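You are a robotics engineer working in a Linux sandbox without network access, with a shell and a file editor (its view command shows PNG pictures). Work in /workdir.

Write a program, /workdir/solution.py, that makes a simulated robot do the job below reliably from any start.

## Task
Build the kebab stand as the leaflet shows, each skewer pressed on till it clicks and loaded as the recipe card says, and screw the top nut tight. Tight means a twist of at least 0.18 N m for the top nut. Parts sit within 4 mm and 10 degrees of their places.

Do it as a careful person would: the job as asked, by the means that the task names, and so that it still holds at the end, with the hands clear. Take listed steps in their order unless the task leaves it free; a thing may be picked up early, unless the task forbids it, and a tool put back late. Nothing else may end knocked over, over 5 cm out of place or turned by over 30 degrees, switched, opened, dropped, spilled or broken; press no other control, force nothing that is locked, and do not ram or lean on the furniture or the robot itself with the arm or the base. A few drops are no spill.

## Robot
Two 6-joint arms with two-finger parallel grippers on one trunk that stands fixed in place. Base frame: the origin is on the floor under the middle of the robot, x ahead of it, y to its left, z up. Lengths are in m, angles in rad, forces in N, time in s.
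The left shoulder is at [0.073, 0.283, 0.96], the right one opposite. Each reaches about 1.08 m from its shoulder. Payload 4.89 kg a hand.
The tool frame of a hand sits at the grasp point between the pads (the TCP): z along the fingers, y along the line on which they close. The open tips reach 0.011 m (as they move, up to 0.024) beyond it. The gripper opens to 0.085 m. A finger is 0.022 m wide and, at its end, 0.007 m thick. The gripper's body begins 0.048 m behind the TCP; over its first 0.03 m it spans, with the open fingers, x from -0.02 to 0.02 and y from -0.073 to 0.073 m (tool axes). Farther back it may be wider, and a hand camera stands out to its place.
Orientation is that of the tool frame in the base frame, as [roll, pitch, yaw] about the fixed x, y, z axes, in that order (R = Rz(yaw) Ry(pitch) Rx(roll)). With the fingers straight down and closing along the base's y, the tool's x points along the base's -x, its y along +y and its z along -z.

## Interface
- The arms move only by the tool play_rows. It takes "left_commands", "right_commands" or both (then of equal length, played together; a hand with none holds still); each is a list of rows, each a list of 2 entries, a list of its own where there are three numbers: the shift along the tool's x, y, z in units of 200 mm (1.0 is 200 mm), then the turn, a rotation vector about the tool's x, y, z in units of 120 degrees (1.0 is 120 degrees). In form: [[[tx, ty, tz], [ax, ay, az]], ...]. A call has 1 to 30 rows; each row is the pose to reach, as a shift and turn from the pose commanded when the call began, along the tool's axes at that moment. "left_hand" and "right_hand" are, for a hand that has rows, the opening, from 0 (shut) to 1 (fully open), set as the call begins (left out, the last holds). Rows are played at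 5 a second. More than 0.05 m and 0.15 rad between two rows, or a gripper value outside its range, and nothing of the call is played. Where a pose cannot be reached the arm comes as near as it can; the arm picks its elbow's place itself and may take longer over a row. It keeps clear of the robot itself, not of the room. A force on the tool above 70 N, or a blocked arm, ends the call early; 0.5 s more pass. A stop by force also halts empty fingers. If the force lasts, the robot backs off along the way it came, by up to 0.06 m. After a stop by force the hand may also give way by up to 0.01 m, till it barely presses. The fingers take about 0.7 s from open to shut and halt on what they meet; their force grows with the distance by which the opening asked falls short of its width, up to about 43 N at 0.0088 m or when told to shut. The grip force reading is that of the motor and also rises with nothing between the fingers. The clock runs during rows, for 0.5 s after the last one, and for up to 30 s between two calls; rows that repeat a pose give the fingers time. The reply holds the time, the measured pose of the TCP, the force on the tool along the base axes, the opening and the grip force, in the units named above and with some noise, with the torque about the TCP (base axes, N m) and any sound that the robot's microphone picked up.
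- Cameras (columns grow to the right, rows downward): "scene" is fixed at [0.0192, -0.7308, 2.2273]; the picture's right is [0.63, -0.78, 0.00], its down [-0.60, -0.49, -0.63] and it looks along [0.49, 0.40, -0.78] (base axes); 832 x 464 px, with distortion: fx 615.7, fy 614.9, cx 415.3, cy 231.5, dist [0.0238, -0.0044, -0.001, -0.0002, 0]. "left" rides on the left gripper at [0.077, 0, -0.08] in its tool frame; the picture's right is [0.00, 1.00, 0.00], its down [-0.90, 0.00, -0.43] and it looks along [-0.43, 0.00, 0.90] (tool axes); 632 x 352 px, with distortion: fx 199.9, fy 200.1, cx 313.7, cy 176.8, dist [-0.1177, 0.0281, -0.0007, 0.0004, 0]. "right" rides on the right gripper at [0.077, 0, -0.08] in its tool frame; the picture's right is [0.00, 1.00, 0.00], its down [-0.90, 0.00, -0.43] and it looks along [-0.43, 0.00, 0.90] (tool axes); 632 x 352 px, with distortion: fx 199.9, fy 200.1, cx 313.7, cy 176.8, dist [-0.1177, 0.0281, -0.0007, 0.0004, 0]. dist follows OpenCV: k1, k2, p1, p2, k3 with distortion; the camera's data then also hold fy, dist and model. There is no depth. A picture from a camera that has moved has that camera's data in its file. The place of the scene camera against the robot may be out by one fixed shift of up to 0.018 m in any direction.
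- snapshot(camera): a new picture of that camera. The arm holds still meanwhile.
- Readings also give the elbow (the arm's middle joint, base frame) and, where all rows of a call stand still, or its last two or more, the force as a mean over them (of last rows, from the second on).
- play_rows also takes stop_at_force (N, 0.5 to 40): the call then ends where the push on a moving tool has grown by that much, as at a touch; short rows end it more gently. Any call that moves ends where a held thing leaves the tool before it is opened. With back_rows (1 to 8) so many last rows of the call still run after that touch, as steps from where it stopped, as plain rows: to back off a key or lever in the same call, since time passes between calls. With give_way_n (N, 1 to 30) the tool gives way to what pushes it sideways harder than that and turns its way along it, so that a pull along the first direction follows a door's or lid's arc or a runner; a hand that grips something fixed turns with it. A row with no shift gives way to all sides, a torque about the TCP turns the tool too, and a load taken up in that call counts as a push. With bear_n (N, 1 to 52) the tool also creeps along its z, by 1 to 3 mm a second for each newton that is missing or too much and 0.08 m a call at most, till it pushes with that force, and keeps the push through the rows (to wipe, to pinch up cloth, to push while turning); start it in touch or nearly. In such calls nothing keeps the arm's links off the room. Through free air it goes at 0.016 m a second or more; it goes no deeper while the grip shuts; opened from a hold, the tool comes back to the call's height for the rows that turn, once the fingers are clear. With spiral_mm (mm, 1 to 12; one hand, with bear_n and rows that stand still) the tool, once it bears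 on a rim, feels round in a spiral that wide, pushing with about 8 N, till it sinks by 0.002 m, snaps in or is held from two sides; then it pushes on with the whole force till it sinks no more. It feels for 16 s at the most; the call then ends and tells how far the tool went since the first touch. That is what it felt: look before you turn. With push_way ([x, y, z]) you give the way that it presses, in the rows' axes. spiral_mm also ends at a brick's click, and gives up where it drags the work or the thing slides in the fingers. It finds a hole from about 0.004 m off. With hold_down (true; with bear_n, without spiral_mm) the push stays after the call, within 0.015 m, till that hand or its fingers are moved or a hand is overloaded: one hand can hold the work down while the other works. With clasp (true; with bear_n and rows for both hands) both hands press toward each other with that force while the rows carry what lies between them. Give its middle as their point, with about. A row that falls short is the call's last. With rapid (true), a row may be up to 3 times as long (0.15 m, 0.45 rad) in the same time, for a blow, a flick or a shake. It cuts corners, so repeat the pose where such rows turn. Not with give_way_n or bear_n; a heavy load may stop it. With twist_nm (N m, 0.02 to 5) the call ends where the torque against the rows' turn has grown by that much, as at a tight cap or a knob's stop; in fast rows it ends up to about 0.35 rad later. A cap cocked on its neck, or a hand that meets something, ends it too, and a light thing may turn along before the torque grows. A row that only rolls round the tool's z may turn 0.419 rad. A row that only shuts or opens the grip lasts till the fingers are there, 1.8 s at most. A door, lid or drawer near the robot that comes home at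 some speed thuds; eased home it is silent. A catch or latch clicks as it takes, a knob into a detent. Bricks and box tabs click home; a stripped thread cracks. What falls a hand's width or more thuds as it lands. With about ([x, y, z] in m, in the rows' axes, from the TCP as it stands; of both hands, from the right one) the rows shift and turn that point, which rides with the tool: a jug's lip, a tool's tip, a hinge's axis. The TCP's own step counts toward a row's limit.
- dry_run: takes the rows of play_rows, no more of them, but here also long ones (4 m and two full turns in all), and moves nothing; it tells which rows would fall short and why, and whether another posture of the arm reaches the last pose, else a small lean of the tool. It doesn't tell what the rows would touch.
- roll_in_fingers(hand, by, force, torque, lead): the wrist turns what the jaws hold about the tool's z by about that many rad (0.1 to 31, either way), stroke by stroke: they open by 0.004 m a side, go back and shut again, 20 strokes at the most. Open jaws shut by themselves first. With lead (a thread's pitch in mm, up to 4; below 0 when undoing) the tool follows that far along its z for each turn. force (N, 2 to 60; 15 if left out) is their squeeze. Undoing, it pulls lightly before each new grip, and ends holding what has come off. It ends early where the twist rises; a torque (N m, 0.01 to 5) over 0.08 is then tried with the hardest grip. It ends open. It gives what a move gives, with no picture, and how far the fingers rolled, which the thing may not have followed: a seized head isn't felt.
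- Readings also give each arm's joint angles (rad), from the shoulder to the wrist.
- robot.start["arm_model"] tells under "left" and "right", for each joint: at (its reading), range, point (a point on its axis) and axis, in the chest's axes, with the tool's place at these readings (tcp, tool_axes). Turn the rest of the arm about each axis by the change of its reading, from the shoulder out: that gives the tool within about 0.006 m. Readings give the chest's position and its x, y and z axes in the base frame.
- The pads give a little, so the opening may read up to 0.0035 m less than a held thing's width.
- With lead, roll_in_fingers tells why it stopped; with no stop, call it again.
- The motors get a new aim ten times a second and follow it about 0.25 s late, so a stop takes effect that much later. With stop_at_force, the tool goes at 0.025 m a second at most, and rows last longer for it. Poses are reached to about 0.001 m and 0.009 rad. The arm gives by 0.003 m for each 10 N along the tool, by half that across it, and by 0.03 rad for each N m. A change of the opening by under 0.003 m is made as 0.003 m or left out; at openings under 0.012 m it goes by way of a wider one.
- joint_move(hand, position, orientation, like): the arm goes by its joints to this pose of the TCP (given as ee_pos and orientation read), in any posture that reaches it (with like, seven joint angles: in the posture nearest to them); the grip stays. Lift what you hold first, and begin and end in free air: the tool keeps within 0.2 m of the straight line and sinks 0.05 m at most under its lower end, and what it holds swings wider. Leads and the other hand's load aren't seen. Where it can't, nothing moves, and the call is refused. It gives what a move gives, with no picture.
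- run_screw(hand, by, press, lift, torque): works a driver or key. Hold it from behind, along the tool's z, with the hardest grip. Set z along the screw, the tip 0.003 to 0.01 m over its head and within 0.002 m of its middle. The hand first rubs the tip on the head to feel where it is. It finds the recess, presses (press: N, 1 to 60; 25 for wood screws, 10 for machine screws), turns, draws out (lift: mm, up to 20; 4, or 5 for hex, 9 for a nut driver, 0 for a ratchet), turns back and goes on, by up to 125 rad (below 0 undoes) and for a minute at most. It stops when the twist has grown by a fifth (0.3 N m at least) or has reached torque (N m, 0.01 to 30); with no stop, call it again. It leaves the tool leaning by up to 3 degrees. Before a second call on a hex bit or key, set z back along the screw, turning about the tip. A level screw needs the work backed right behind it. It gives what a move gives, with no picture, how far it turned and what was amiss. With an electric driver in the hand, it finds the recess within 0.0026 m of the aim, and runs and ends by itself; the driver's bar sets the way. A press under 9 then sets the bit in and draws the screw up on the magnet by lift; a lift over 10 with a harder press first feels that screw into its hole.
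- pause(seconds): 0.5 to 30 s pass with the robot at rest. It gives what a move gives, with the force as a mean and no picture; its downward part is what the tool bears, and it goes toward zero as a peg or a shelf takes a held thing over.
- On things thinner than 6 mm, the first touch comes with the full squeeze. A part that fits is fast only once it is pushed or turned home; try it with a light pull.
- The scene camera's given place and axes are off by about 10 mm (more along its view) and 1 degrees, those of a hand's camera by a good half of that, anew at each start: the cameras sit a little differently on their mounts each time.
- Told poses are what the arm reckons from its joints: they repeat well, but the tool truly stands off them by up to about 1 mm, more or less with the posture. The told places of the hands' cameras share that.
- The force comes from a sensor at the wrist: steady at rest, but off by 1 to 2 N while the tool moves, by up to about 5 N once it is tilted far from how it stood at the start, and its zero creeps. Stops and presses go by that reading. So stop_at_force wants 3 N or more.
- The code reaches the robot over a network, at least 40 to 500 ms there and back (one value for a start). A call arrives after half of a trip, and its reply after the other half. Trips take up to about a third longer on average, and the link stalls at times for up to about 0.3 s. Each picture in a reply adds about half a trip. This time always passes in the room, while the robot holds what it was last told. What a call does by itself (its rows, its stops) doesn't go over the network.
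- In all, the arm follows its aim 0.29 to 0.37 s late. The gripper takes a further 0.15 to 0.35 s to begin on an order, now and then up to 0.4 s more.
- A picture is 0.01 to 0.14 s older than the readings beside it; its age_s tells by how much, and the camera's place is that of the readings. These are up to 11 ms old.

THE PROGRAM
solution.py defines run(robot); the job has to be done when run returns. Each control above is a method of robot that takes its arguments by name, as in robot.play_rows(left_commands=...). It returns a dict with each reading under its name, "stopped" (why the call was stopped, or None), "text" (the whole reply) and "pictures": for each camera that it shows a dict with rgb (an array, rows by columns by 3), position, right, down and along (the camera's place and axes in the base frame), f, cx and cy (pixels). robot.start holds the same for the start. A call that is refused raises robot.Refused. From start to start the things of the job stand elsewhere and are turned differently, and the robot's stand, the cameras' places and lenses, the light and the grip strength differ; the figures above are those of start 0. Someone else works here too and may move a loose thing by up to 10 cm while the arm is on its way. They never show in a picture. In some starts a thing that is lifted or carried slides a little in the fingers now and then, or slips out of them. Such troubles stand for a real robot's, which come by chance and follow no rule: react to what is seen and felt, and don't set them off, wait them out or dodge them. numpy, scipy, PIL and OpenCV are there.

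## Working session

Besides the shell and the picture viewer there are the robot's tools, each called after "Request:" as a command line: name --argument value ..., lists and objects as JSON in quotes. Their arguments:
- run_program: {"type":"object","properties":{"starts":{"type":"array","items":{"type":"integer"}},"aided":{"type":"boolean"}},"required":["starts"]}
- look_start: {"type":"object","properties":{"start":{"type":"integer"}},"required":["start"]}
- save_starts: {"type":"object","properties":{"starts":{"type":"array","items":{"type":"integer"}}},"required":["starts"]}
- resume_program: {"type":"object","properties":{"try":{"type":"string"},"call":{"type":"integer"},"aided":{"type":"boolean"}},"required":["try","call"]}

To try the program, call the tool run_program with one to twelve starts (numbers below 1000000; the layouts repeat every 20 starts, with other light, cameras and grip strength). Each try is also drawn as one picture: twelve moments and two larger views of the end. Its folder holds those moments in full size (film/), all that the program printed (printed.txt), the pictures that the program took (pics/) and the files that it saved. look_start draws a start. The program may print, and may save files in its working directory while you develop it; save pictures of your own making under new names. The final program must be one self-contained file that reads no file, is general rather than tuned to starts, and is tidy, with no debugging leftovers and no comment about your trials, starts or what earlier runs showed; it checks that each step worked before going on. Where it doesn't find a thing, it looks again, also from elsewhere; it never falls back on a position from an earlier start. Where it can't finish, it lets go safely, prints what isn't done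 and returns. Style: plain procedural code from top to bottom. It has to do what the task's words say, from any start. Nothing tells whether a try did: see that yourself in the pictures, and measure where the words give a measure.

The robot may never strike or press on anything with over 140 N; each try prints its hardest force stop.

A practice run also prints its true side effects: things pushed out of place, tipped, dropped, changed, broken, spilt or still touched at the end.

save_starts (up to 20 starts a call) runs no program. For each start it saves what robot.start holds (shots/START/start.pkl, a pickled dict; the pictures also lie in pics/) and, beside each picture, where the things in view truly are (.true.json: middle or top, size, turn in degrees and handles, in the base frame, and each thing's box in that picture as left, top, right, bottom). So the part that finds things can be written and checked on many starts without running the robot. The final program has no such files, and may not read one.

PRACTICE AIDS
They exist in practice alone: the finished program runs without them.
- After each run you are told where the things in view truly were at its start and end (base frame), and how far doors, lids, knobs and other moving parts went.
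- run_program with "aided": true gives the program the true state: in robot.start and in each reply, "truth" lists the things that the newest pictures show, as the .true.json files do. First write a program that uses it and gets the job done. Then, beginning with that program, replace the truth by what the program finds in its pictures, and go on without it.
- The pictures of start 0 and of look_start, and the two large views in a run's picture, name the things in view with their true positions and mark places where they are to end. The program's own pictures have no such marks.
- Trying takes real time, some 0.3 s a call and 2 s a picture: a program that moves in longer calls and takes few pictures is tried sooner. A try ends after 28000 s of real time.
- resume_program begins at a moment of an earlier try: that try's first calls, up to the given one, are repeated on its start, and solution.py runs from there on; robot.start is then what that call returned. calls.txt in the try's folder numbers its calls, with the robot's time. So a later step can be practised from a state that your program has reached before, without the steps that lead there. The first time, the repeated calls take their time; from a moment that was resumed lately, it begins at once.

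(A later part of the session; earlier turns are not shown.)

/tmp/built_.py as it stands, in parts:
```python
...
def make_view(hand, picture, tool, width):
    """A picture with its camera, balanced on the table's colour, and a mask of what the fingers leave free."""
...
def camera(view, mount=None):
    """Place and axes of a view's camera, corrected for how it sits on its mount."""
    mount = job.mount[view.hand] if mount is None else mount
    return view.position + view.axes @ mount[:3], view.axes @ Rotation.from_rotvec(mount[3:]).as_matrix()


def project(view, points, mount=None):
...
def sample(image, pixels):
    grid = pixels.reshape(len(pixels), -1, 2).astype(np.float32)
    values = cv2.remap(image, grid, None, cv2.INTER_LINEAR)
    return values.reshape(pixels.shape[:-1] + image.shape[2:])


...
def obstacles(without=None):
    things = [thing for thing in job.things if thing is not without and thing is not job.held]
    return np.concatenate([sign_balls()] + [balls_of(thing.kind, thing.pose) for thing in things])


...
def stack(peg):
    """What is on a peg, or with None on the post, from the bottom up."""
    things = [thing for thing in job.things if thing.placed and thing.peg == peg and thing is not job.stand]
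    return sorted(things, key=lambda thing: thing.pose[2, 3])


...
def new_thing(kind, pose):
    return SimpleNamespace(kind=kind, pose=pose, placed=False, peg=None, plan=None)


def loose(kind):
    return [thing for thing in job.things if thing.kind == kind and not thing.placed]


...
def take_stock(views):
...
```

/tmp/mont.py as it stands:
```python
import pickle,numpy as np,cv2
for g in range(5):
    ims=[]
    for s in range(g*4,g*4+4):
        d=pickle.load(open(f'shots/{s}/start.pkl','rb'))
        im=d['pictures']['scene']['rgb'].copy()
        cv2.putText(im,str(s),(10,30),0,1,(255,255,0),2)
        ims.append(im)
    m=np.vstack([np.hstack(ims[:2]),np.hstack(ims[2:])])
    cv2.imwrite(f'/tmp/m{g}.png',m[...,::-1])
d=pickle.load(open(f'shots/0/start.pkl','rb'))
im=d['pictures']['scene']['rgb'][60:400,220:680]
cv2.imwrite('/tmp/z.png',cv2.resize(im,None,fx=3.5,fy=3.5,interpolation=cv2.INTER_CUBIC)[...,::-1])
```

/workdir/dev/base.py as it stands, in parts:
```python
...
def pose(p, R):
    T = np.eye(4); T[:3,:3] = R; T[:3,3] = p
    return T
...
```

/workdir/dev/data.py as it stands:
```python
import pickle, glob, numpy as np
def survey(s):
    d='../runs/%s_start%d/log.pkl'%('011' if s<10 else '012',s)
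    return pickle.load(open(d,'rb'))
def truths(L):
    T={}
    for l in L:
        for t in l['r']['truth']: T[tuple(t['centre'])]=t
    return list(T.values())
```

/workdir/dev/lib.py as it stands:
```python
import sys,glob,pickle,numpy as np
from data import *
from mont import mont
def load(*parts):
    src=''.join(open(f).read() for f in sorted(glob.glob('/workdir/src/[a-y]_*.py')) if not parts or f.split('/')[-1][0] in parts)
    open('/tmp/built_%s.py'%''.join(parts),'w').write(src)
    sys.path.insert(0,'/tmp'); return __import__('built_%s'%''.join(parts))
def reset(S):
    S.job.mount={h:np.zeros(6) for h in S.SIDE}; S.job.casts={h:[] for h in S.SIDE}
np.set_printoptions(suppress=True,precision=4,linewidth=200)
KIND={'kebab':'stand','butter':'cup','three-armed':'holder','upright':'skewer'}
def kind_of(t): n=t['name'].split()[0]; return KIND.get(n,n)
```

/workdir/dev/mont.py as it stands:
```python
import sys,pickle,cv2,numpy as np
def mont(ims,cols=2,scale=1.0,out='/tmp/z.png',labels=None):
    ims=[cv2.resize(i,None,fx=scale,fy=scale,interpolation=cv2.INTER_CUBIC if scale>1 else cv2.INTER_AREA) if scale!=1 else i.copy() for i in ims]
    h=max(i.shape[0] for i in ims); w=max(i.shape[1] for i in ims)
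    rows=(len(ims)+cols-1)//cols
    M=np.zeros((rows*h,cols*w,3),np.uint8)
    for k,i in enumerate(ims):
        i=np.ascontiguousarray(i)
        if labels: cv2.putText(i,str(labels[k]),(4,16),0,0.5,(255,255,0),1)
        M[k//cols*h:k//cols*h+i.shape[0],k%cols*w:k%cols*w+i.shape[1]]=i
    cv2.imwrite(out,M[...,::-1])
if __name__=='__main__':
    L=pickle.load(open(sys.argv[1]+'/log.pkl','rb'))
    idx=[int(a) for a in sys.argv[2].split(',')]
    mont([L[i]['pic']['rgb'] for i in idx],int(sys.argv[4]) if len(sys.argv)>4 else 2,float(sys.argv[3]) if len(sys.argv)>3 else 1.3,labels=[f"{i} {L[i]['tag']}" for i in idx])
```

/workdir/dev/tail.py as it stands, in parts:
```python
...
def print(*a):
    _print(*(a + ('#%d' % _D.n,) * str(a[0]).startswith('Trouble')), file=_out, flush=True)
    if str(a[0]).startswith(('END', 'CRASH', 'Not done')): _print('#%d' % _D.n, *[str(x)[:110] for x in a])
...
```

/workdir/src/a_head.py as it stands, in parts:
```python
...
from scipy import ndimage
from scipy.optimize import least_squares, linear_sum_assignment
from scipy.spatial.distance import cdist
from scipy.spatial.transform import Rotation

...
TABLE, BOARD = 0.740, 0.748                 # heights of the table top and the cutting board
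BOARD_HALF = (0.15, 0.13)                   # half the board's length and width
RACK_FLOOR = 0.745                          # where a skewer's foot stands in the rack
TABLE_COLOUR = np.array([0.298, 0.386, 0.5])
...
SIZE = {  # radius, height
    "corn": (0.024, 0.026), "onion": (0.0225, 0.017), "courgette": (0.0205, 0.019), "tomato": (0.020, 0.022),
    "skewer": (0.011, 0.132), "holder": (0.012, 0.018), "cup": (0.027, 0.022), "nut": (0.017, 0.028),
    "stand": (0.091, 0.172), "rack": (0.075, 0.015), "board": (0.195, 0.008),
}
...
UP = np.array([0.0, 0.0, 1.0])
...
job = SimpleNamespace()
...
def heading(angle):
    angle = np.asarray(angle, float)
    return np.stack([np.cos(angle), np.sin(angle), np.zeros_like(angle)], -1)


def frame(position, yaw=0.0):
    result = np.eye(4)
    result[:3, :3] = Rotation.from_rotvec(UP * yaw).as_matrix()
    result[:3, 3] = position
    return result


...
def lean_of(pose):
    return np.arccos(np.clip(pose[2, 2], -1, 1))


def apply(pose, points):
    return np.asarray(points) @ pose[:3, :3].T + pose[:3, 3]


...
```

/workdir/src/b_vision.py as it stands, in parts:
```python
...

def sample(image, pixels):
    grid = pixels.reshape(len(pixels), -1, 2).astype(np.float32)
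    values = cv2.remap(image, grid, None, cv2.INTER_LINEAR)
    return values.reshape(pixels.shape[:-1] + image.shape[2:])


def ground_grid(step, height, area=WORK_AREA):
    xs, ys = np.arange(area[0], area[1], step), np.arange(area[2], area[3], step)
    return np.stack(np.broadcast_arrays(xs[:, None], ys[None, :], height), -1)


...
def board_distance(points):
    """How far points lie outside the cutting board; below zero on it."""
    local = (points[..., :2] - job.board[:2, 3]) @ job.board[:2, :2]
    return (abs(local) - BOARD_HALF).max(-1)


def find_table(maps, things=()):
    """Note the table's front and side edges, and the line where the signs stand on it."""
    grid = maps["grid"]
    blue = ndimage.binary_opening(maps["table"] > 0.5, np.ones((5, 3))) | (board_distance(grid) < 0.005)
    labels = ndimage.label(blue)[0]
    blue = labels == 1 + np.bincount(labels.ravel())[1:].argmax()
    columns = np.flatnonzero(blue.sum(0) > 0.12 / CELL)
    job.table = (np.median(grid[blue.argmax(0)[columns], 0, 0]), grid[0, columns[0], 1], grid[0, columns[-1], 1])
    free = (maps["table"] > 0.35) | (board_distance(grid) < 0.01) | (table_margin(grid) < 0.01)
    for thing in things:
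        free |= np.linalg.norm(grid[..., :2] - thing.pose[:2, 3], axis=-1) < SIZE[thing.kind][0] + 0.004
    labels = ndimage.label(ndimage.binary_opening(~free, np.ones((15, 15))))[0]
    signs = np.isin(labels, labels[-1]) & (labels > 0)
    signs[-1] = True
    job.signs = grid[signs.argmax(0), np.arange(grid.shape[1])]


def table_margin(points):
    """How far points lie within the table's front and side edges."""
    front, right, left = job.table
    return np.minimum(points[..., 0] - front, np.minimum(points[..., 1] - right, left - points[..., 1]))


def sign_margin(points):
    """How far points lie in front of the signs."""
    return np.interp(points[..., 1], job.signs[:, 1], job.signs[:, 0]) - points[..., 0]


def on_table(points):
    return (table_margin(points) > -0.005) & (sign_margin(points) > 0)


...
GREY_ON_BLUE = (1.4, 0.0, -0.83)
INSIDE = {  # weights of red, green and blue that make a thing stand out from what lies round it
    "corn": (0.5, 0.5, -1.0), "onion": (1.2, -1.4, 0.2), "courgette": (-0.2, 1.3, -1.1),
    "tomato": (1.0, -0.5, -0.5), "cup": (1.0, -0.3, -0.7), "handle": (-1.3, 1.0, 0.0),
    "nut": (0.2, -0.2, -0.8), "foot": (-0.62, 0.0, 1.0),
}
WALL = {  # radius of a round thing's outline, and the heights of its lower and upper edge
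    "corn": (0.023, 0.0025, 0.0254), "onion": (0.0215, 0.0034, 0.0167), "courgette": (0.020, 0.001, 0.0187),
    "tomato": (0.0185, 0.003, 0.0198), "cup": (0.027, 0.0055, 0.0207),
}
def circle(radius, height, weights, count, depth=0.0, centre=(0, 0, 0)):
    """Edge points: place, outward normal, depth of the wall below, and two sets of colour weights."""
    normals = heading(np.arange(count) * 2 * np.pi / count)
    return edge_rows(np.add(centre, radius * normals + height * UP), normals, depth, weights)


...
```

View /tmp/z.png

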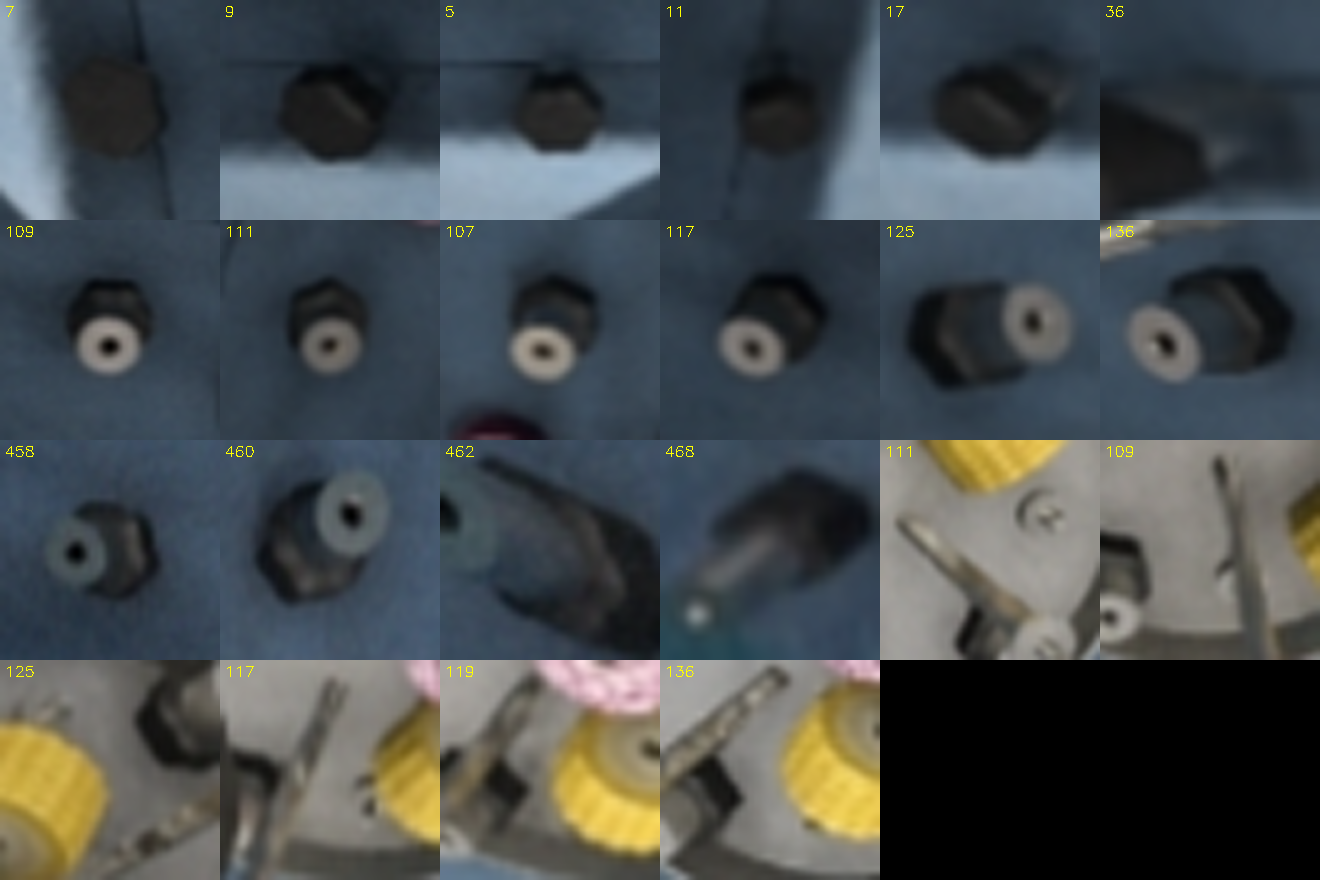

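```bash
cd /workdir/dev; cat > fallen.py <<'E'
import pickle,glob,re,numpy as np,cv2,time
from lib import *
S=load()
def surveys(run):
    """list of lists of view files for each survey"""
    out=[];last=None
    for f in sorted(glob.glob('/workdir/runs/%s/v*.pk'%run)):
        d=pickle.load(open(f,'rb'))
        if d['ctx']!='survey': last=None; continue
        if last!=d['job']['surveys']: out.append([])
        last=d['job']['surveys']; out[-1].append(d)
    return out
def setup(ds):
    vars(S.job).update(pickle.loads(pickle.dumps(ds[-1]['job'])))
    views=[S.make_view(d['hand'],d['pic'],d['tool'],d['width']) for d in ds]
    truth={}
    for d in ds:
        for t in d['truth'] or []: truth[(kind_of(t),tuple(np.round(t['centre'],2)))]=t
    return views,list(truth.values())
E
python3 - <<'E'
from fallen import *
ims=[]
for run,k,p in [('036_start1009',3,(0.66,-0.4,0.76)),('036_start1038',3,(0.83,-0.2,0.76)),('036_start1004',3,(0.74,-0.02,0.76))]:
    views,truth=setup(surveys(run)[k])
    vs=sorted([v for v in views if S.sample(v.mask,S.project(v,np.array([[p]])))[0,0]],key=lambda v:np.linalg.norm(S.camera(v)[0]-p))[:1]
    for v in vs:
        g=cv2.GaussianBlur(v.rgb@np.float32(S.GREY_ON_BLUE),(0,0),0.7); K=cv2.getStructuringElement(cv2.MORPH_ELLIPSE,(9,9))
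        w=cv2.morphologyEx(g,cv2.MORPH_TOPHAT,K); b=cv2.morphologyEx(g,cv2.MORPH_BLACKHAT,K)
        ims+= [(v.rgb.clip(0,1)*255).astype(np.uint8),(np.stack([w,w*0,b],-1)/0.12*255).clip(0,255).astype(np.uint8)]
mont(ims,2,1.1)
E
```

```text
(no output)
```

View /tmp/z.png

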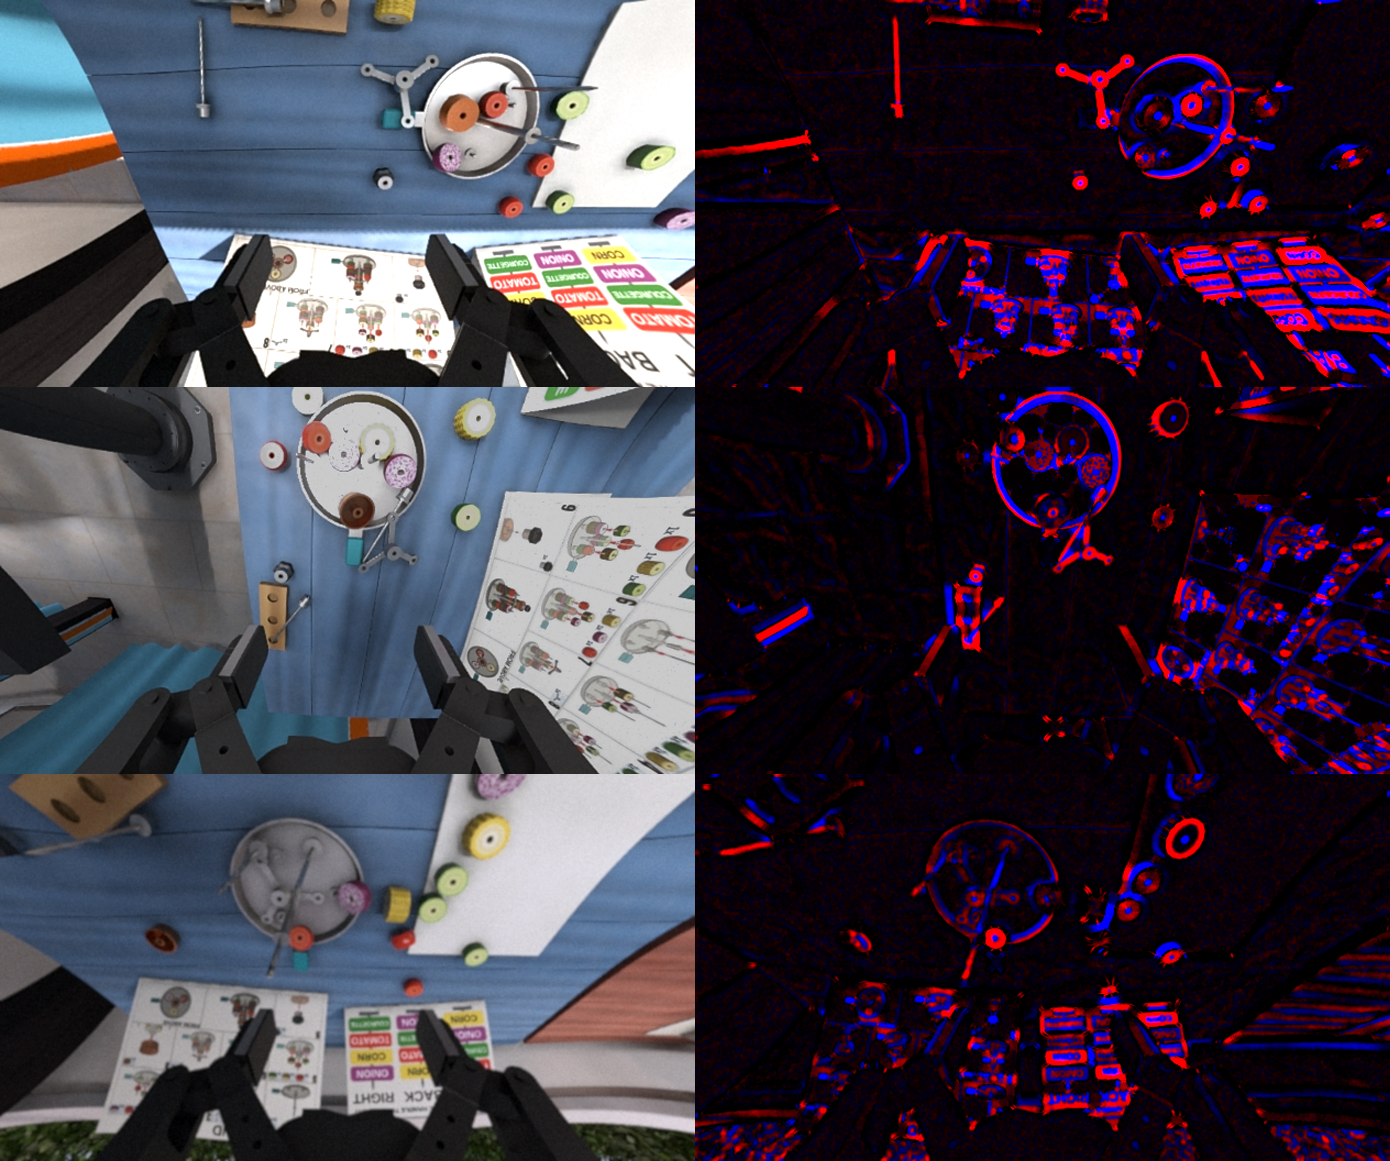

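```bash
cd /workdir; cat > src/d_fallen.py <<'E'


# ---------------------------------------------------------------- finding things that have fallen

END_RADII = {"skewer": (0.011, 0.001), "nut": (0.012, 0.017)}      # at the underside and the top, where they differ
NUT_HEAD = (0.016, 0.028)


def unit(vectors):
    return vectors / np.maximum(np.linalg.norm(vectors, axis=-1, keepdims=True), 1e-9)


def floor_gap(kind, bases, axes):
    """How far things at these places and with these axes are above what lies under them."""
    downhill = unit(axes * axes[..., 2:] - UP)
    radii = END_RADII.get(kind, (SIZE[kind][0] - 0.001,) * 2)
    lowest = [bases + height * axes + radius * downhill for height, radius in zip((0, SIZE[kind][1]), radii)]
    return np.minimum(*[points[..., 2] - floor_under(points) for points in lowest])


def mean_shown(views, images, points):
    """The mean of an image of each view at these points, over the views that show them."""
    weights, values = [], []
    for view, image in zip(views, images):
        pixels = project(view, points)
        weights.append(sample(view.mask, pixels) / np.sum((points - camera(view)[0]) ** 2, -1))
        values.append(sample(image, pixels))
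    return np.sum(np.multiply(weights, values), 0) / (np.sum(weights, 0) + 8)


def thin_lines(view):
    grey = cv2.GaussianBlur(view.rgb @ np.float32(GREY_ON_BLUE), (0, 0), 0.7)
    disc = cv2.getStructuringElement(cv2.MORPH_ELLIPSE, (9, 9))
    lines = np.maximum(cv2.morphologyEx(grey, cv2.MORPH_TOPHAT, disc), cv2.morphologyEx(grey, cv2.MORPH_BLACKHAT, disc))
    return np.tanh(np.maximum(lines - 0.012, 0) / 0.06)


def rod_search(views):
    """Guesses at the two ends of a skewer, from thin lines that no known thing accounts for, and their judge."""
    images, balls = [thin_lines(view) for view in views], obstacles()
    known = KDTree(np.column_stack([balls[:, :3], np.sqrt(0.02 ** 2 - (balls[:, 3] + 0.003) ** 2)]))

    def evidence(points):
        free = known.query(np.insert(points, 3, 0, -1), distance_upper_bound=0.02)[0] > 0.02
        return np.where(free & on_table(points), mean_shown(views, images, points), 0.15)

    def judge(bases, axes):
        along = evidence(bases[:, None] + np.linspace(0.016, 0.13, 24)[:, None] * axes[:, None])
        return along.mean(1) - (axes[:, 2] < -0.35)

    grid = np.stack([ground_grid(0.003, height) for height in TABLE + np.arange(0.004, 0.075, 0.004)])
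    shown = np.array([evidence(level) for level in grid])
    peaks = np.argwhere(shown == ndimage.maximum_filter(shown, 3))
    seeds = grid[tuple(peaks[np.argsort(-shown[tuple(peaks.T)])[:300]].T)]
    first, second = np.nonzero(abs(cdist(seeds, seeds) - 0.06) < 0.035)
    axes = unit(seeds[second] - seeds[first])
    bases = seeds[first] - np.random.uniform(0.015, 0.06, (len(first), 1)) * axes
    return bases, axes, judge


def lump_search(kind, place, views):
    """Guesses at a piece of food or the nut near this place, and their judge: how well its outline stands out."""
    radius, (low, high) = (WALL[kind][0], WALL[kind][1:]) if kind in WALL else (SIZE[kind][0], NUT_HEAD)
    middle = np.append(place, TABLE + radius)
    views = [view for view in views if sample(view.mask, project(view, middle[None, None])).all()]
    views = sorted(views, key=lambda view: np.linalg.norm(camera(view)[0] - middle))[:8]
    images = [cv2.GaussianBlur(view.rgb @ np.float32(INSIDE[kind]), (0, 0), 0.7) for view in views]

    def judge(bases, axes):
        score, axes = 0, axes[:, None]
        for view, image in zip(views, images):
            outward = heading(np.arange(24) * np.pi / 12) @ axis_frame(middle, camera(view)[0] - middle)[:3, :3].T
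            along = np.sum(outward * axes, -1, keepdims=True)
            rim = bases[:, None] + np.where(along > 0, high, low) * axes + radius * unit(outward - along * axes)
            for step in (0.0012, 0.004):
                inner, outer = (sample(image, project(view, rim + side * outward)) for side in (-step, step))
                score += np.tanh((inner - outer) / 0.08).mean(1) / (2 * len(views))
        return score

    axes = unit(np.random.normal(size=(3000, 3)))
    bases = middle + np.random.uniform(-0.015, 0.015, (3000, 3)) - (low + high) / 2 * axes
    return bases - floor_gap(kind, bases, axes)[:, None] * UP, axes, judge


def axis_frame(position, axis):
    """A frame with this axis for its z, leaning towards its own yaw."""
    result = frame(position, np.arctan2(axis[1], axis[0]))
    result[:3, :3] = result[:3, :3] @ Rotation.from_rotvec([0, np.arccos(unit(axis)[2]), 0]).as_matrix()
    return result


def best_guess(kind, bases, axes, judge):
    """Improve guesses at a thing that rests on the floor by trial and error. Returns the best one's score and pose."""
    half = SIZE[kind][1] / 2
    for spread in 0.004 * 0.8 ** np.arange(14):
        gap = floor_gap(kind, bases, axes)
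        scores = judge(bases, axes) - np.maximum(10 * (gap - 0.002), -40 * (gap + 0.001)).clip(0)
        best = np.argsort(-scores)[:25]
        found = scores[best[0]], axis_frame(bases[best[0]], axes[best[0]])
        ends = np.repeat(bases[best, None] + [[0], [2 * half]] * axes[best, None], 30, 0)
        ends += spread * np.random.normal(size=ends.shape) * (np.arange(len(ends)) % 30 > 0)[:, None, None]
        axes = unit(ends[:, 1] - ends[:, 0])
        bases = ends.mean(1) + spread * np.random.normal(size=(len(ends), 1)) * (np.arange(len(ends)) % 30 > 0)[:, None] * axes - half * axes
    return found
E
python3 - <<'E'
import re
p='/workdir/src/a_head.py'; s=open(p).read()
s=s.replace("from scipy.optimize import least_squares, linear_sum_assignment\n","from scipy.optimize import least_squares\nfrom scipy.spatial import KDTree\n")
s=s.replace("RACK_FLOOR = 0.745                          # where a skewer's foot stands in the rack","RACK_FLOOR, PAN_FLOOR = 0.745, 0.744        # where a skewer's foot stands in the rack, and the stand's pan")
open(p,'w').write(s)
p='/workdir/src/b_vision.py'; s=open(p).read()
s=s.replace('''def find_table(maps''','''def floor_under(points):
    """The height of the table, the board or the pan under these points."""
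    in_pan = np.linalg.norm(points[..., :2] - job.stand.pose[:2, 3], axis=-1) < SIZE["stand"][0]
    return np.where(in_pan, PAN_FLOOR, np.where(board_distance(points) < 0.003, BOARD, TABLE))


def find_table(maps''')
open(p,'w').write(s)
E
grep -n linear_sum src/*; cd dev; cat > f1.py <<'E'
from fallen import *
import sys
def true_of(truth,kind,mid):
    c=[t for t in truth if kind_of(t)==kind]
    if not c: return ''
    t=min(c,key=lambda t:np.linalg.norm(np.array(t['centre'])-mid))
    return 'err %s true tilt %d'%(((mid-t['centre'])*1000).round(1),t['tilt'])
ims=[];lab=[]
for run,k in [a.split(':') for a in sys.argv[1:]]:
    views,truth=setup(surveys(run)[int(k)])
    S.take_stock(views)
    n=len(S.loose('skewer'))+sum(t.kind=='skewer' and t.placed for t in S.job.things)
    print(run,k,'racked',n)
    for i in range(4-n):
        t0=time.time(); sc,pose=S.best_guess('skewer',*S.rod_search(views)); mid=S.apply(pose,[0,0,0.066])
        print('   score %.2f mid %s lean %.0f'%(sc,mid.round(3),np.degrees(S.lean_of(pose))),true_of(truth,'skewer',mid),'%.1fs'%(time.time()-t0), 'EXTRA'*(i==3-n))
        S.job.things.append(S.new_thing('skewer',pose))
        if i<3-n:
            v=min([v for v in views if S.sample(v.mask,S.project(v,S.apply(pose,[[[0,0,0],[0,0,0.132]]]))).all()] or views,key=lambda v:np.linalg.norm(S.camera(v)[0]-mid))
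            im=cv2.resize((v.rgb.clip(0,1)*255).astype(np.uint8),None,fx=2,fy=2,interpolation=cv2.INTER_CUBIC)
            for q in S.project(v,S.apply(pose,np.concatenate([S.circle(0.011,z,S.DARKER,12)[:,:3] for z in (0,0.018)]+[[[0,0,z] for z in (0.05,0.09,0.132)]]))): cv2.circle(im,tuple(((q+0.25)*2).round().astype(int)),1,(0,255,0),-1)
            c=(S.project(v,mid[None])[0]+0.25)*2; ims.append(cv2.getRectSubPix(im,(280,280),(float(c[0]),float(c[1])))); lab.append('%s:%s %.2f'%(run[-4:],k,sc))
mont(ims,5,1.0,labels=lab)
E
OMP_NUM_THREADS=1 python3 f1.py 034_start1013:2 036_start1001:1 036_start1004:1 036_start1009:1 036_start1015:1 036_start1022:1 036_start1027:1 036_start1038:1 035_start1015:1 035_start1027:1
```

```text
034_start1013 2 racked 2
   score 0.63 mid [1.059 0.179 0.799] lean 35 err [303.1 562.6 -11.8] true tilt 0 4.7s 
   score 0.63 mid [1.065 0.18  0.802] lean 30 err [308.6 564.   -8.7] true tilt 0 4.6s EXTRA
036_start1001 1 racked 2
   score 0.77 mid [0.973 0.11  0.798] lean 37 err [266.1 403.  -12.8] true tilt 0 4.9s 
   score 0.78 mid [1.023 0.302 0.802] lean 30 err [316.3 594.7  -9.3] true tilt 0 4.7s EXTRA
036_start1004 1 racked 2
   score 0.78 mid [0.559 0.332 0.747] lean 93 err [-129.8  322.8  -62.8] true tilt 0 4.7s 
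   score 0.77 mid [0.561 0.303 0.753] lean 88 err [-128.3  294.3  -57.4] true tilt 0 4.9s EXTRA
036_start1009 1 racked 2
   score 0.82 mid [0.948 0.213 0.805] lean 21 err [342.9 558.1  -6.4] true tilt 0 4.9s 
   score 0.81 mid [0.95  0.223 0.806] lean 14 err [345.1 568.2  -5.3] true tilt 0 4.9s EXTRA
036_start1015 1 racked 2
   score 0.69 mid [1.027 0.164 0.804] lean 23 err [312.7 472.3  -6.8] true tilt 0 4.7s 
   score 0.68 mid [1.03  0.155 0.805] lean 19 err [316.3 462.6  -6. ] true tilt 0 4.8s EXTRA
036_start1022 1 racked 2
   score 0.69 mid [1.049 0.071 0.795] lean 43 err [351.1 361.1 -15.9] true tilt 0 4.8s 
   score 0.69 mid [1.053 0.275 0.802] lean 30 err [354.9 564.6  -9.1] true tilt 0 4.9s EXTRA
036_start1027 1 racked 2
   score 0.74 mid [0.999 0.15  0.804] lean 25 err [314.3 501.9  49.8] true tilt 87 4.7s 
   score 0.72 mid [1.008 0.15  0.806] lean 16 err [322.9 502.2  51.9] true tilt 87 4.8s EXTRA
036_start1038 1 racked 2
   score 0.72 mid [1.035 0.238 0.802] lean 30 err [334.5 584.3  -9.4] true tilt 0 5.1s 
   score 0.71 mid [1.038 0.247 0.803] lean 25 err [337.3 593.   -7.7] true tilt 0 5.0s EXTRA
035_start1015 1 racked 2
   score 0.69 mid [1.027 0.165 0.803] lean 25 err [313.2 471.6  -7.6] true tilt 0 4.8s 
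   score 0.68 mid [1.031 0.154 0.806] lean 18 err [317.1 461.4  -5. ] true tilt 0 4.9s EXTRA
035_start1027 1 racked 2
   score 0.74 mid [1.    0.146 0.803] lean 25 err [244.9 389.9  -6.6] true tilt 0 5.0s 
   score 0.72 mid [1.007 0.147 0.806] lean 15 err [251.8 391.4  -4.1] true tilt 0 4.9s EXTRA
```

```bash
cd /workdir; python3 - <<'E'
p='/workdir/src/d_fallen.py'; s=open(p).read()
a=s.index("def mean_shown"); b=s.index("def lump_search")
s=s[:a]+'''def nearest_views(views, place, count):
    shown = [view for view in views if sample(view.mask, project(view, np.reshape(place, (1, 1, 3)))).all()]
    return sorted(shown, key=lambda view: np.linalg.norm(camera(view)[0] - place))[:count]


def mean_shown(views, values, points):
    """The mean of what each view tells about these points, over the views that show them; near ones count more."""
    weights = [sample(view.mask, project(view, points)) / np.sum((points - camera(view)[0]) ** 2, -1) for view in views]
    return np.sum(np.multiply(weights, values), 0) / (np.sum(weights, 0) + 8)


def rod_search(place, views):
    """Guesses at a skewer round this place, from thin lines that no known thing accounts for, and their judge."""
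    images = [cv2.GaussianBlur(view.rgb @ np.float32(GREY_ON_BLUE), (0, 0), 0.7) for view in views]
    balls = obstacles()
    known = KDTree(np.column_stack([balls[:, :3], np.sqrt(0.02 ** 2 - (balls[:, 3] + 0.003) ** 2)]))

    def free(points):
        apart = known.query(np.insert(points, 3, 0, -1), distance_upper_bound=0.02)[0] > 0.02
        return apart & (table_margin(points) > 0) & (sign_margin(points) > 0.01)

    def ridge(view, image, points, axes):
        aside = 0.0055 * unit(np.cross(axes, points - camera(view)[0]))
        left, middle, right = (sample(image, project(view, points + side * aside)) for side in (-1, 0, 1))
        return np.tanh((abs(2 * middle - left - right) - 1.2 * abs(left - right) - 0.01).clip(0) / 0.08)

    def judge(bases, axes):
        points = bases[:, None] + np.linspace(0.02, 0.128, 20)[:, None] * axes[:, None]
        shown = mean_shown(views, [ridge(*pair, points, axes[:, None]) for pair in zip(views, images)], points)
        return np.where(free(points), shown, 0.1).mean(1) - (axes[:, 2] < -0.35)

    disc = cv2.getStructuringElement(cv2.MORPH_ELLIPSE, (9, 9))
    lines = [np.maximum(*[cv2.morphologyEx(image, way, disc) for way in (cv2.MORPH_TOPHAT, cv2.MORPH_BLACKHAT)])
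             for image in images]
    lines = [np.tanh(line / 0.06) for line in lines]
    lines = [line - cv2.GaussianBlur(line, (0, 0), 8) for line in lines]
    area = np.repeat(place, 2) + [-0.3, 0.3, -0.3, 0.3]
    grid = np.array([ground_grid(0.003, TABLE + height, area) for height in np.arange(0.004, 0.075, 0.004)])
    shown = np.array([mean_shown(views, [sample(line, project(view, level)) for view, line in zip(views, lines)], level)
                      for level in grid]) * free(grid)
    peaks = shown == ndimage.maximum_filter(shown, 3)
    seeds = grid[peaks][np.argsort(-shown[peaks])[:300]]
    first, second = np.nonzero(abs(cdist(seeds, seeds) - 0.06) < 0.035)
    axes = unit(seeds[second] - seeds[first])
    return seeds[first] - np.random.uniform(0.015, 0.06, (len(first), 1)) * axes, axes, judge


'''+s[b:]
s=s.replace('''    views = [view for view in views if sample(view.mask, project(view, middle[None, None])).all()]
    views = sorted(views, key=lambda view: np.linalg.norm(camera(view)[0] - middle))[:8]
''','''    views = nearest_views(views, middle, 8)
''')
open(p,'w').write(s)
E
cd dev; sed -i "s/S.rod_search(views)/S.rod_search((S.job.stand.pose[:2,3]+S.job.things[[t.kind for t in S.job.things].index('rack')].pose[:2,3])\/2,views)/" f1.py; sed -i 's/def sample(image, pixels):/&/' ../src/b_vision.py; OMP_NUM_THREADS=1 python3 f1.py 034_start1013:2 036_start1001:1 036_start1004:1 036_start1009:1 036_start1015:1 036_start1022:1 036_start1027:1 036_start1038:1 035_start1015:1 035_start1027:1
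```

```text
034_start1013 2 racked 2
   score 0.37 mid [ 0.951 -0.093  0.76 ] lean 106 err [195.4 290.7 -51.3] true tilt 0 4.0s 
   score 0.31 mid [ 0.957 -0.095  0.749] lean 93 err [201.1 288.8 -61.9] true tilt 0 4.1s EXTRA
036_start1001 1 racked 2
   score 0.70 mid [ 0.742 -0.223  0.76 ] lean 84 err [ 34.8  69.6 -50.9] true tilt 0 4.7s 
   score 0.46 mid [ 0.738 -0.224  0.766] lean 84 err [ 31.4  69.4 -45.4] true tilt 0 4.9s EXTRA
036_start1004 1 racked 2
   score 0.69 mid [0.689 0.008 0.809] lean 2 err [ 0.1 -1.  -0.6] true tilt 0 4.6s 
   score 0.40 mid [0.818 0.03  0.746] lean 93 err [128.8  21.4 -63.5] true tilt 0 4.5s EXTRA
036_start1009 1 racked 2
   score 0.48 mid [ 0.822 -0.127  0.766] lean 76 err [217.3 217.9 -45.1] true tilt 0 4.6s 
   score 0.47 mid [ 0.817 -0.088  0.747] lean 93 err [212.1 257.3 -63.9] true tilt 0 4.6s EXTRA
036_start1015 1 racked 2
   score 0.62 mid [ 0.726 -0.376  0.808] lean 1 err [ 11.5 -68.4  -3. ] true tilt 0 4.8s 
   score 0.40 mid [ 0.721 -0.382  0.808] lean 8 err [  7.4 -74.3  -2.6] true tilt 0 4.9s EXTRA
036_start1022 1 racked 2
   score 0.52 mid [ 0.719 -0.246  0.755] lean 86 err [ 21.4  43.5 -55.6] true tilt 0 4.7s 
   score 0.45 mid [ 0.723 -0.32   0.759] lean 90 err [ 15.6  19.  -52.1] true tilt 0 4.6s EXTRA
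036_start1027 1 racked 2
   score 0.53 mid [ 0.69  -0.329  0.752] lean 100 err [ 4.9 23.2 -1.6] true tilt 87 4.8s 
   score 0.41 mid [ 0.818 -0.157  0.747] lean 92 err [132.9 194.6  -6.6] true tilt 87 4.8s EXTRA
036_start1038 1 racked 2
   score 0.42 mid [ 0.731 -0.369  0.757] lean 86 err [12.7 13.4 -4.6] true tilt 78 4.2s 
   score 0.45 mid [ 0.703 -0.349  0.807] lean 24 err [ 1.7 -2.6 -4. ] true tilt 0 4.5s EXTRA
035_start1015 1 racked 2
   score 0.45 mid [ 1.026 -0.058  0.792] lean 51 err [311.9 249.2 -18.6] true tilt 0 4.2s 
   score 0.34 mid [ 0.846 -0.354  0.799] lean 41 err [132.1 -47.4 -12.4] true tilt 0 4.4s EXTRA
035_start1027 1 racked 2
   score 0.58 mid [ 0.756 -0.243  0.811] lean 0 err [1.  1.2 1.4] true tilt 0 4.7s 
   score 0.43 mid [ 0.815 -0.144  0.747] lean 93 err [ 59.8 100.3 -62.9] true tilt 0 4.8s EXTRA
```

```bash
cd /workdir; python3 - <<'E'
p='/workdir/src/d_fallen.py'; s=open(p).read()
a=s.index("def mean_shown"); b=s.index("def lump_search")
s=s[:a]+'''def thinness(views, points, ways):
    """How much these points look like a part of a rod that runs one of these ways; near views count more."""
    total, weights = 0, 8
    for view in views:
        offset = points - camera(view)[0]
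        pixels = project(view, points)
        middle, ridge = sample(view.grey, pixels), 0
        for way in ways:
            aside = project(view, points + 0.0055 * unit(np.cross(way, offset))) - pixels
            left, right = sample(view.grey, pixels - aside), sample(view.grey, pixels + aside)
            ridge = np.maximum(ridge, abs(2 * middle - left - right) - 1.2 * abs(left - right) - 0.01)
        weight = sample(view.mask, pixels) / np.sum(offset ** 2, -1)
        total, weights = total + weight * np.tanh(ridge / 0.08), weights + weight
    return total / weights


def rod_search(place, views):
    """Guesses at a skewer round this place, from thin lines that were not there at first, and their judge."""
    for view in views + job.first_views:
        view.grey = cv2.GaussianBlur(view.rgb @ np.float32(GREY_ON_BLUE), (0, 0), 0.7)
    balls = obstacles()
    known = KDTree(np.column_stack([balls[:, :3], np.sqrt(0.02 ** 2 - (balls[:, 3] + 0.003) ** 2)]))

    def novelty(points, ways):
        free = known.query(np.insert(points, 3, 0, -1), distance_upper_bound=0.02)[0] > 0.02
        return free * on_table(points) * (thinness(views, points, ways) - thinness(job.first_views, points, ways))

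    def judge(bases, axes):
        points = bases[:, None] + np.linspace(0.02, 0.128, 20)[:, None] * axes[:, None]
        return novelty(points, [axes[:, None]]).mean(1) - (axes[:, 2] < -0.35)

    area = np.repeat(place, 2) + [-0.25, 0.25, -0.25, 0.25]
    grid = np.array([ground_grid(0.003, TABLE + height, area) for height in (0.005, 0.01, 0.015, 0.02, 0.026, 0.035, 0.05, 0.07)])
    shown = np.array([novelty(level, [*heading(np.arange(4) * np.pi / 4), UP]) for level in grid])
    peaks = shown == ndimage.maximum_filter(shown, (1, 3, 3))
    seeds = grid[peaks][np.argsort(-shown[peaks])[:300]]
    first, second = np.nonzero(abs(cdist(seeds, seeds) - 0.06) < 0.035)
    axes = unit(seeds[second] - seeds[first])
    return seeds[first] - np.random.uniform(0.015, 0.06, (len(first), 1)) * axes, axes, judge


'''+s[b:]
open(p,'w').write(s)
p='/workdir/dev/f1.py'; s=open(p).read()
s=s.replace("    views,truth=setup(surveys(run)[int(k)])\n","    sv=surveys(run); first=setup(sv[0])[0]; views,truth=setup(sv[int(k)]); S.job.first_views=first\n")
open(p,'w').write(s)
E
cd dev; OMP_NUM_THREADS=1 python3 f1.py 034_start1013:2 036_start1001:1 036_start1004:1 036_start1009:1 036_start1015:1 036_start1022:1 036_start1027:1 036_start1038:1 035_start1015:1 035_start1027:1
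```

```text
034_start1013 2 racked 2
   score 0.51 mid [ 0.868 -0.176  0.807] lean 27 err [111.6 208.3  -3.8] true tilt 0 7.5s 
   score 0.28 mid [ 0.875 -0.176  0.809] lean 24 err [118.5 207.7  -2.3] true tilt 0 7.5s EXTRA
036_start1001 1 racked 2Traceback (most recent call last):
  File "/workdir/dev/f1.py", line 15, in <module>
    t0=time.time(); sc,pose=S.best_guess('skewer',*S.rod_search((S.job.stand.pose[:2,3]+S.job.things[[t.kind for t in S.job.things].index('rack')].pose[:2,3])/2,views)); mid=S.apply(pose,[0,0,0.066])
                            ~~~~~~~~~~~~^^^^^^^^^^^^^^^^^^^^^^^^^^^^^^^^^^^^^^^^^^^^^^^^^^^^^^^^^^^^^^^^^^^^^^^^^^^^^^^^^^^^^^^^^^^^^^^^^^^^^^^^^^^^^^^^^^^^^^^^^^^^^^^^
  File "/tmp/built_.py", line 1021, in best_guess
    scores = judge(bases, axes) - np.maximum(10 * (gap - 0.002), -40 * (gap + 0.001)).clip(0)
             ~~~~~^^^^^^^^^^^^^
  File "/tmp/built_.py", line 974, in judge
    return novelty(points, [axes[:, None]]).mean(1) - (axes[:, 2] < -0.35)
           ~~~~~~~^^^^^^^^^^^^^^^^^^^^^^^^^
  File "/tmp/built_.py", line 970, in novelty
    return free * on_table(points) * (thinness(views, points, ways) - thinness(job.first_views, points, ways))
                                      ~~~~~~~~^^^^^^^^^^^^^^^^^^^^^
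  File "/tmp/built_.py", line 951, in thinness
    middle, ridge = sample(view.grey, pixels), 0
                    ~~~~~~^^^^^^^^^^^^^^^^^^^
  File "/tmp/built_.py", line 171, in sample
    values = cv2.remap(image, grid, None, cv2.INTER_LINEAR)
cv2.error: OpenCV(4.12.0) /io/opencv/modules/imgproc/src/imgwarp.cpp:1713: error: (-215:Assertion failed) dst.cols < SHRT_MAX && dst.rows < SHRT_MAX && src.cols < SHRT_MAX && src.rows < SHRT_MAX in function 'remap'
```

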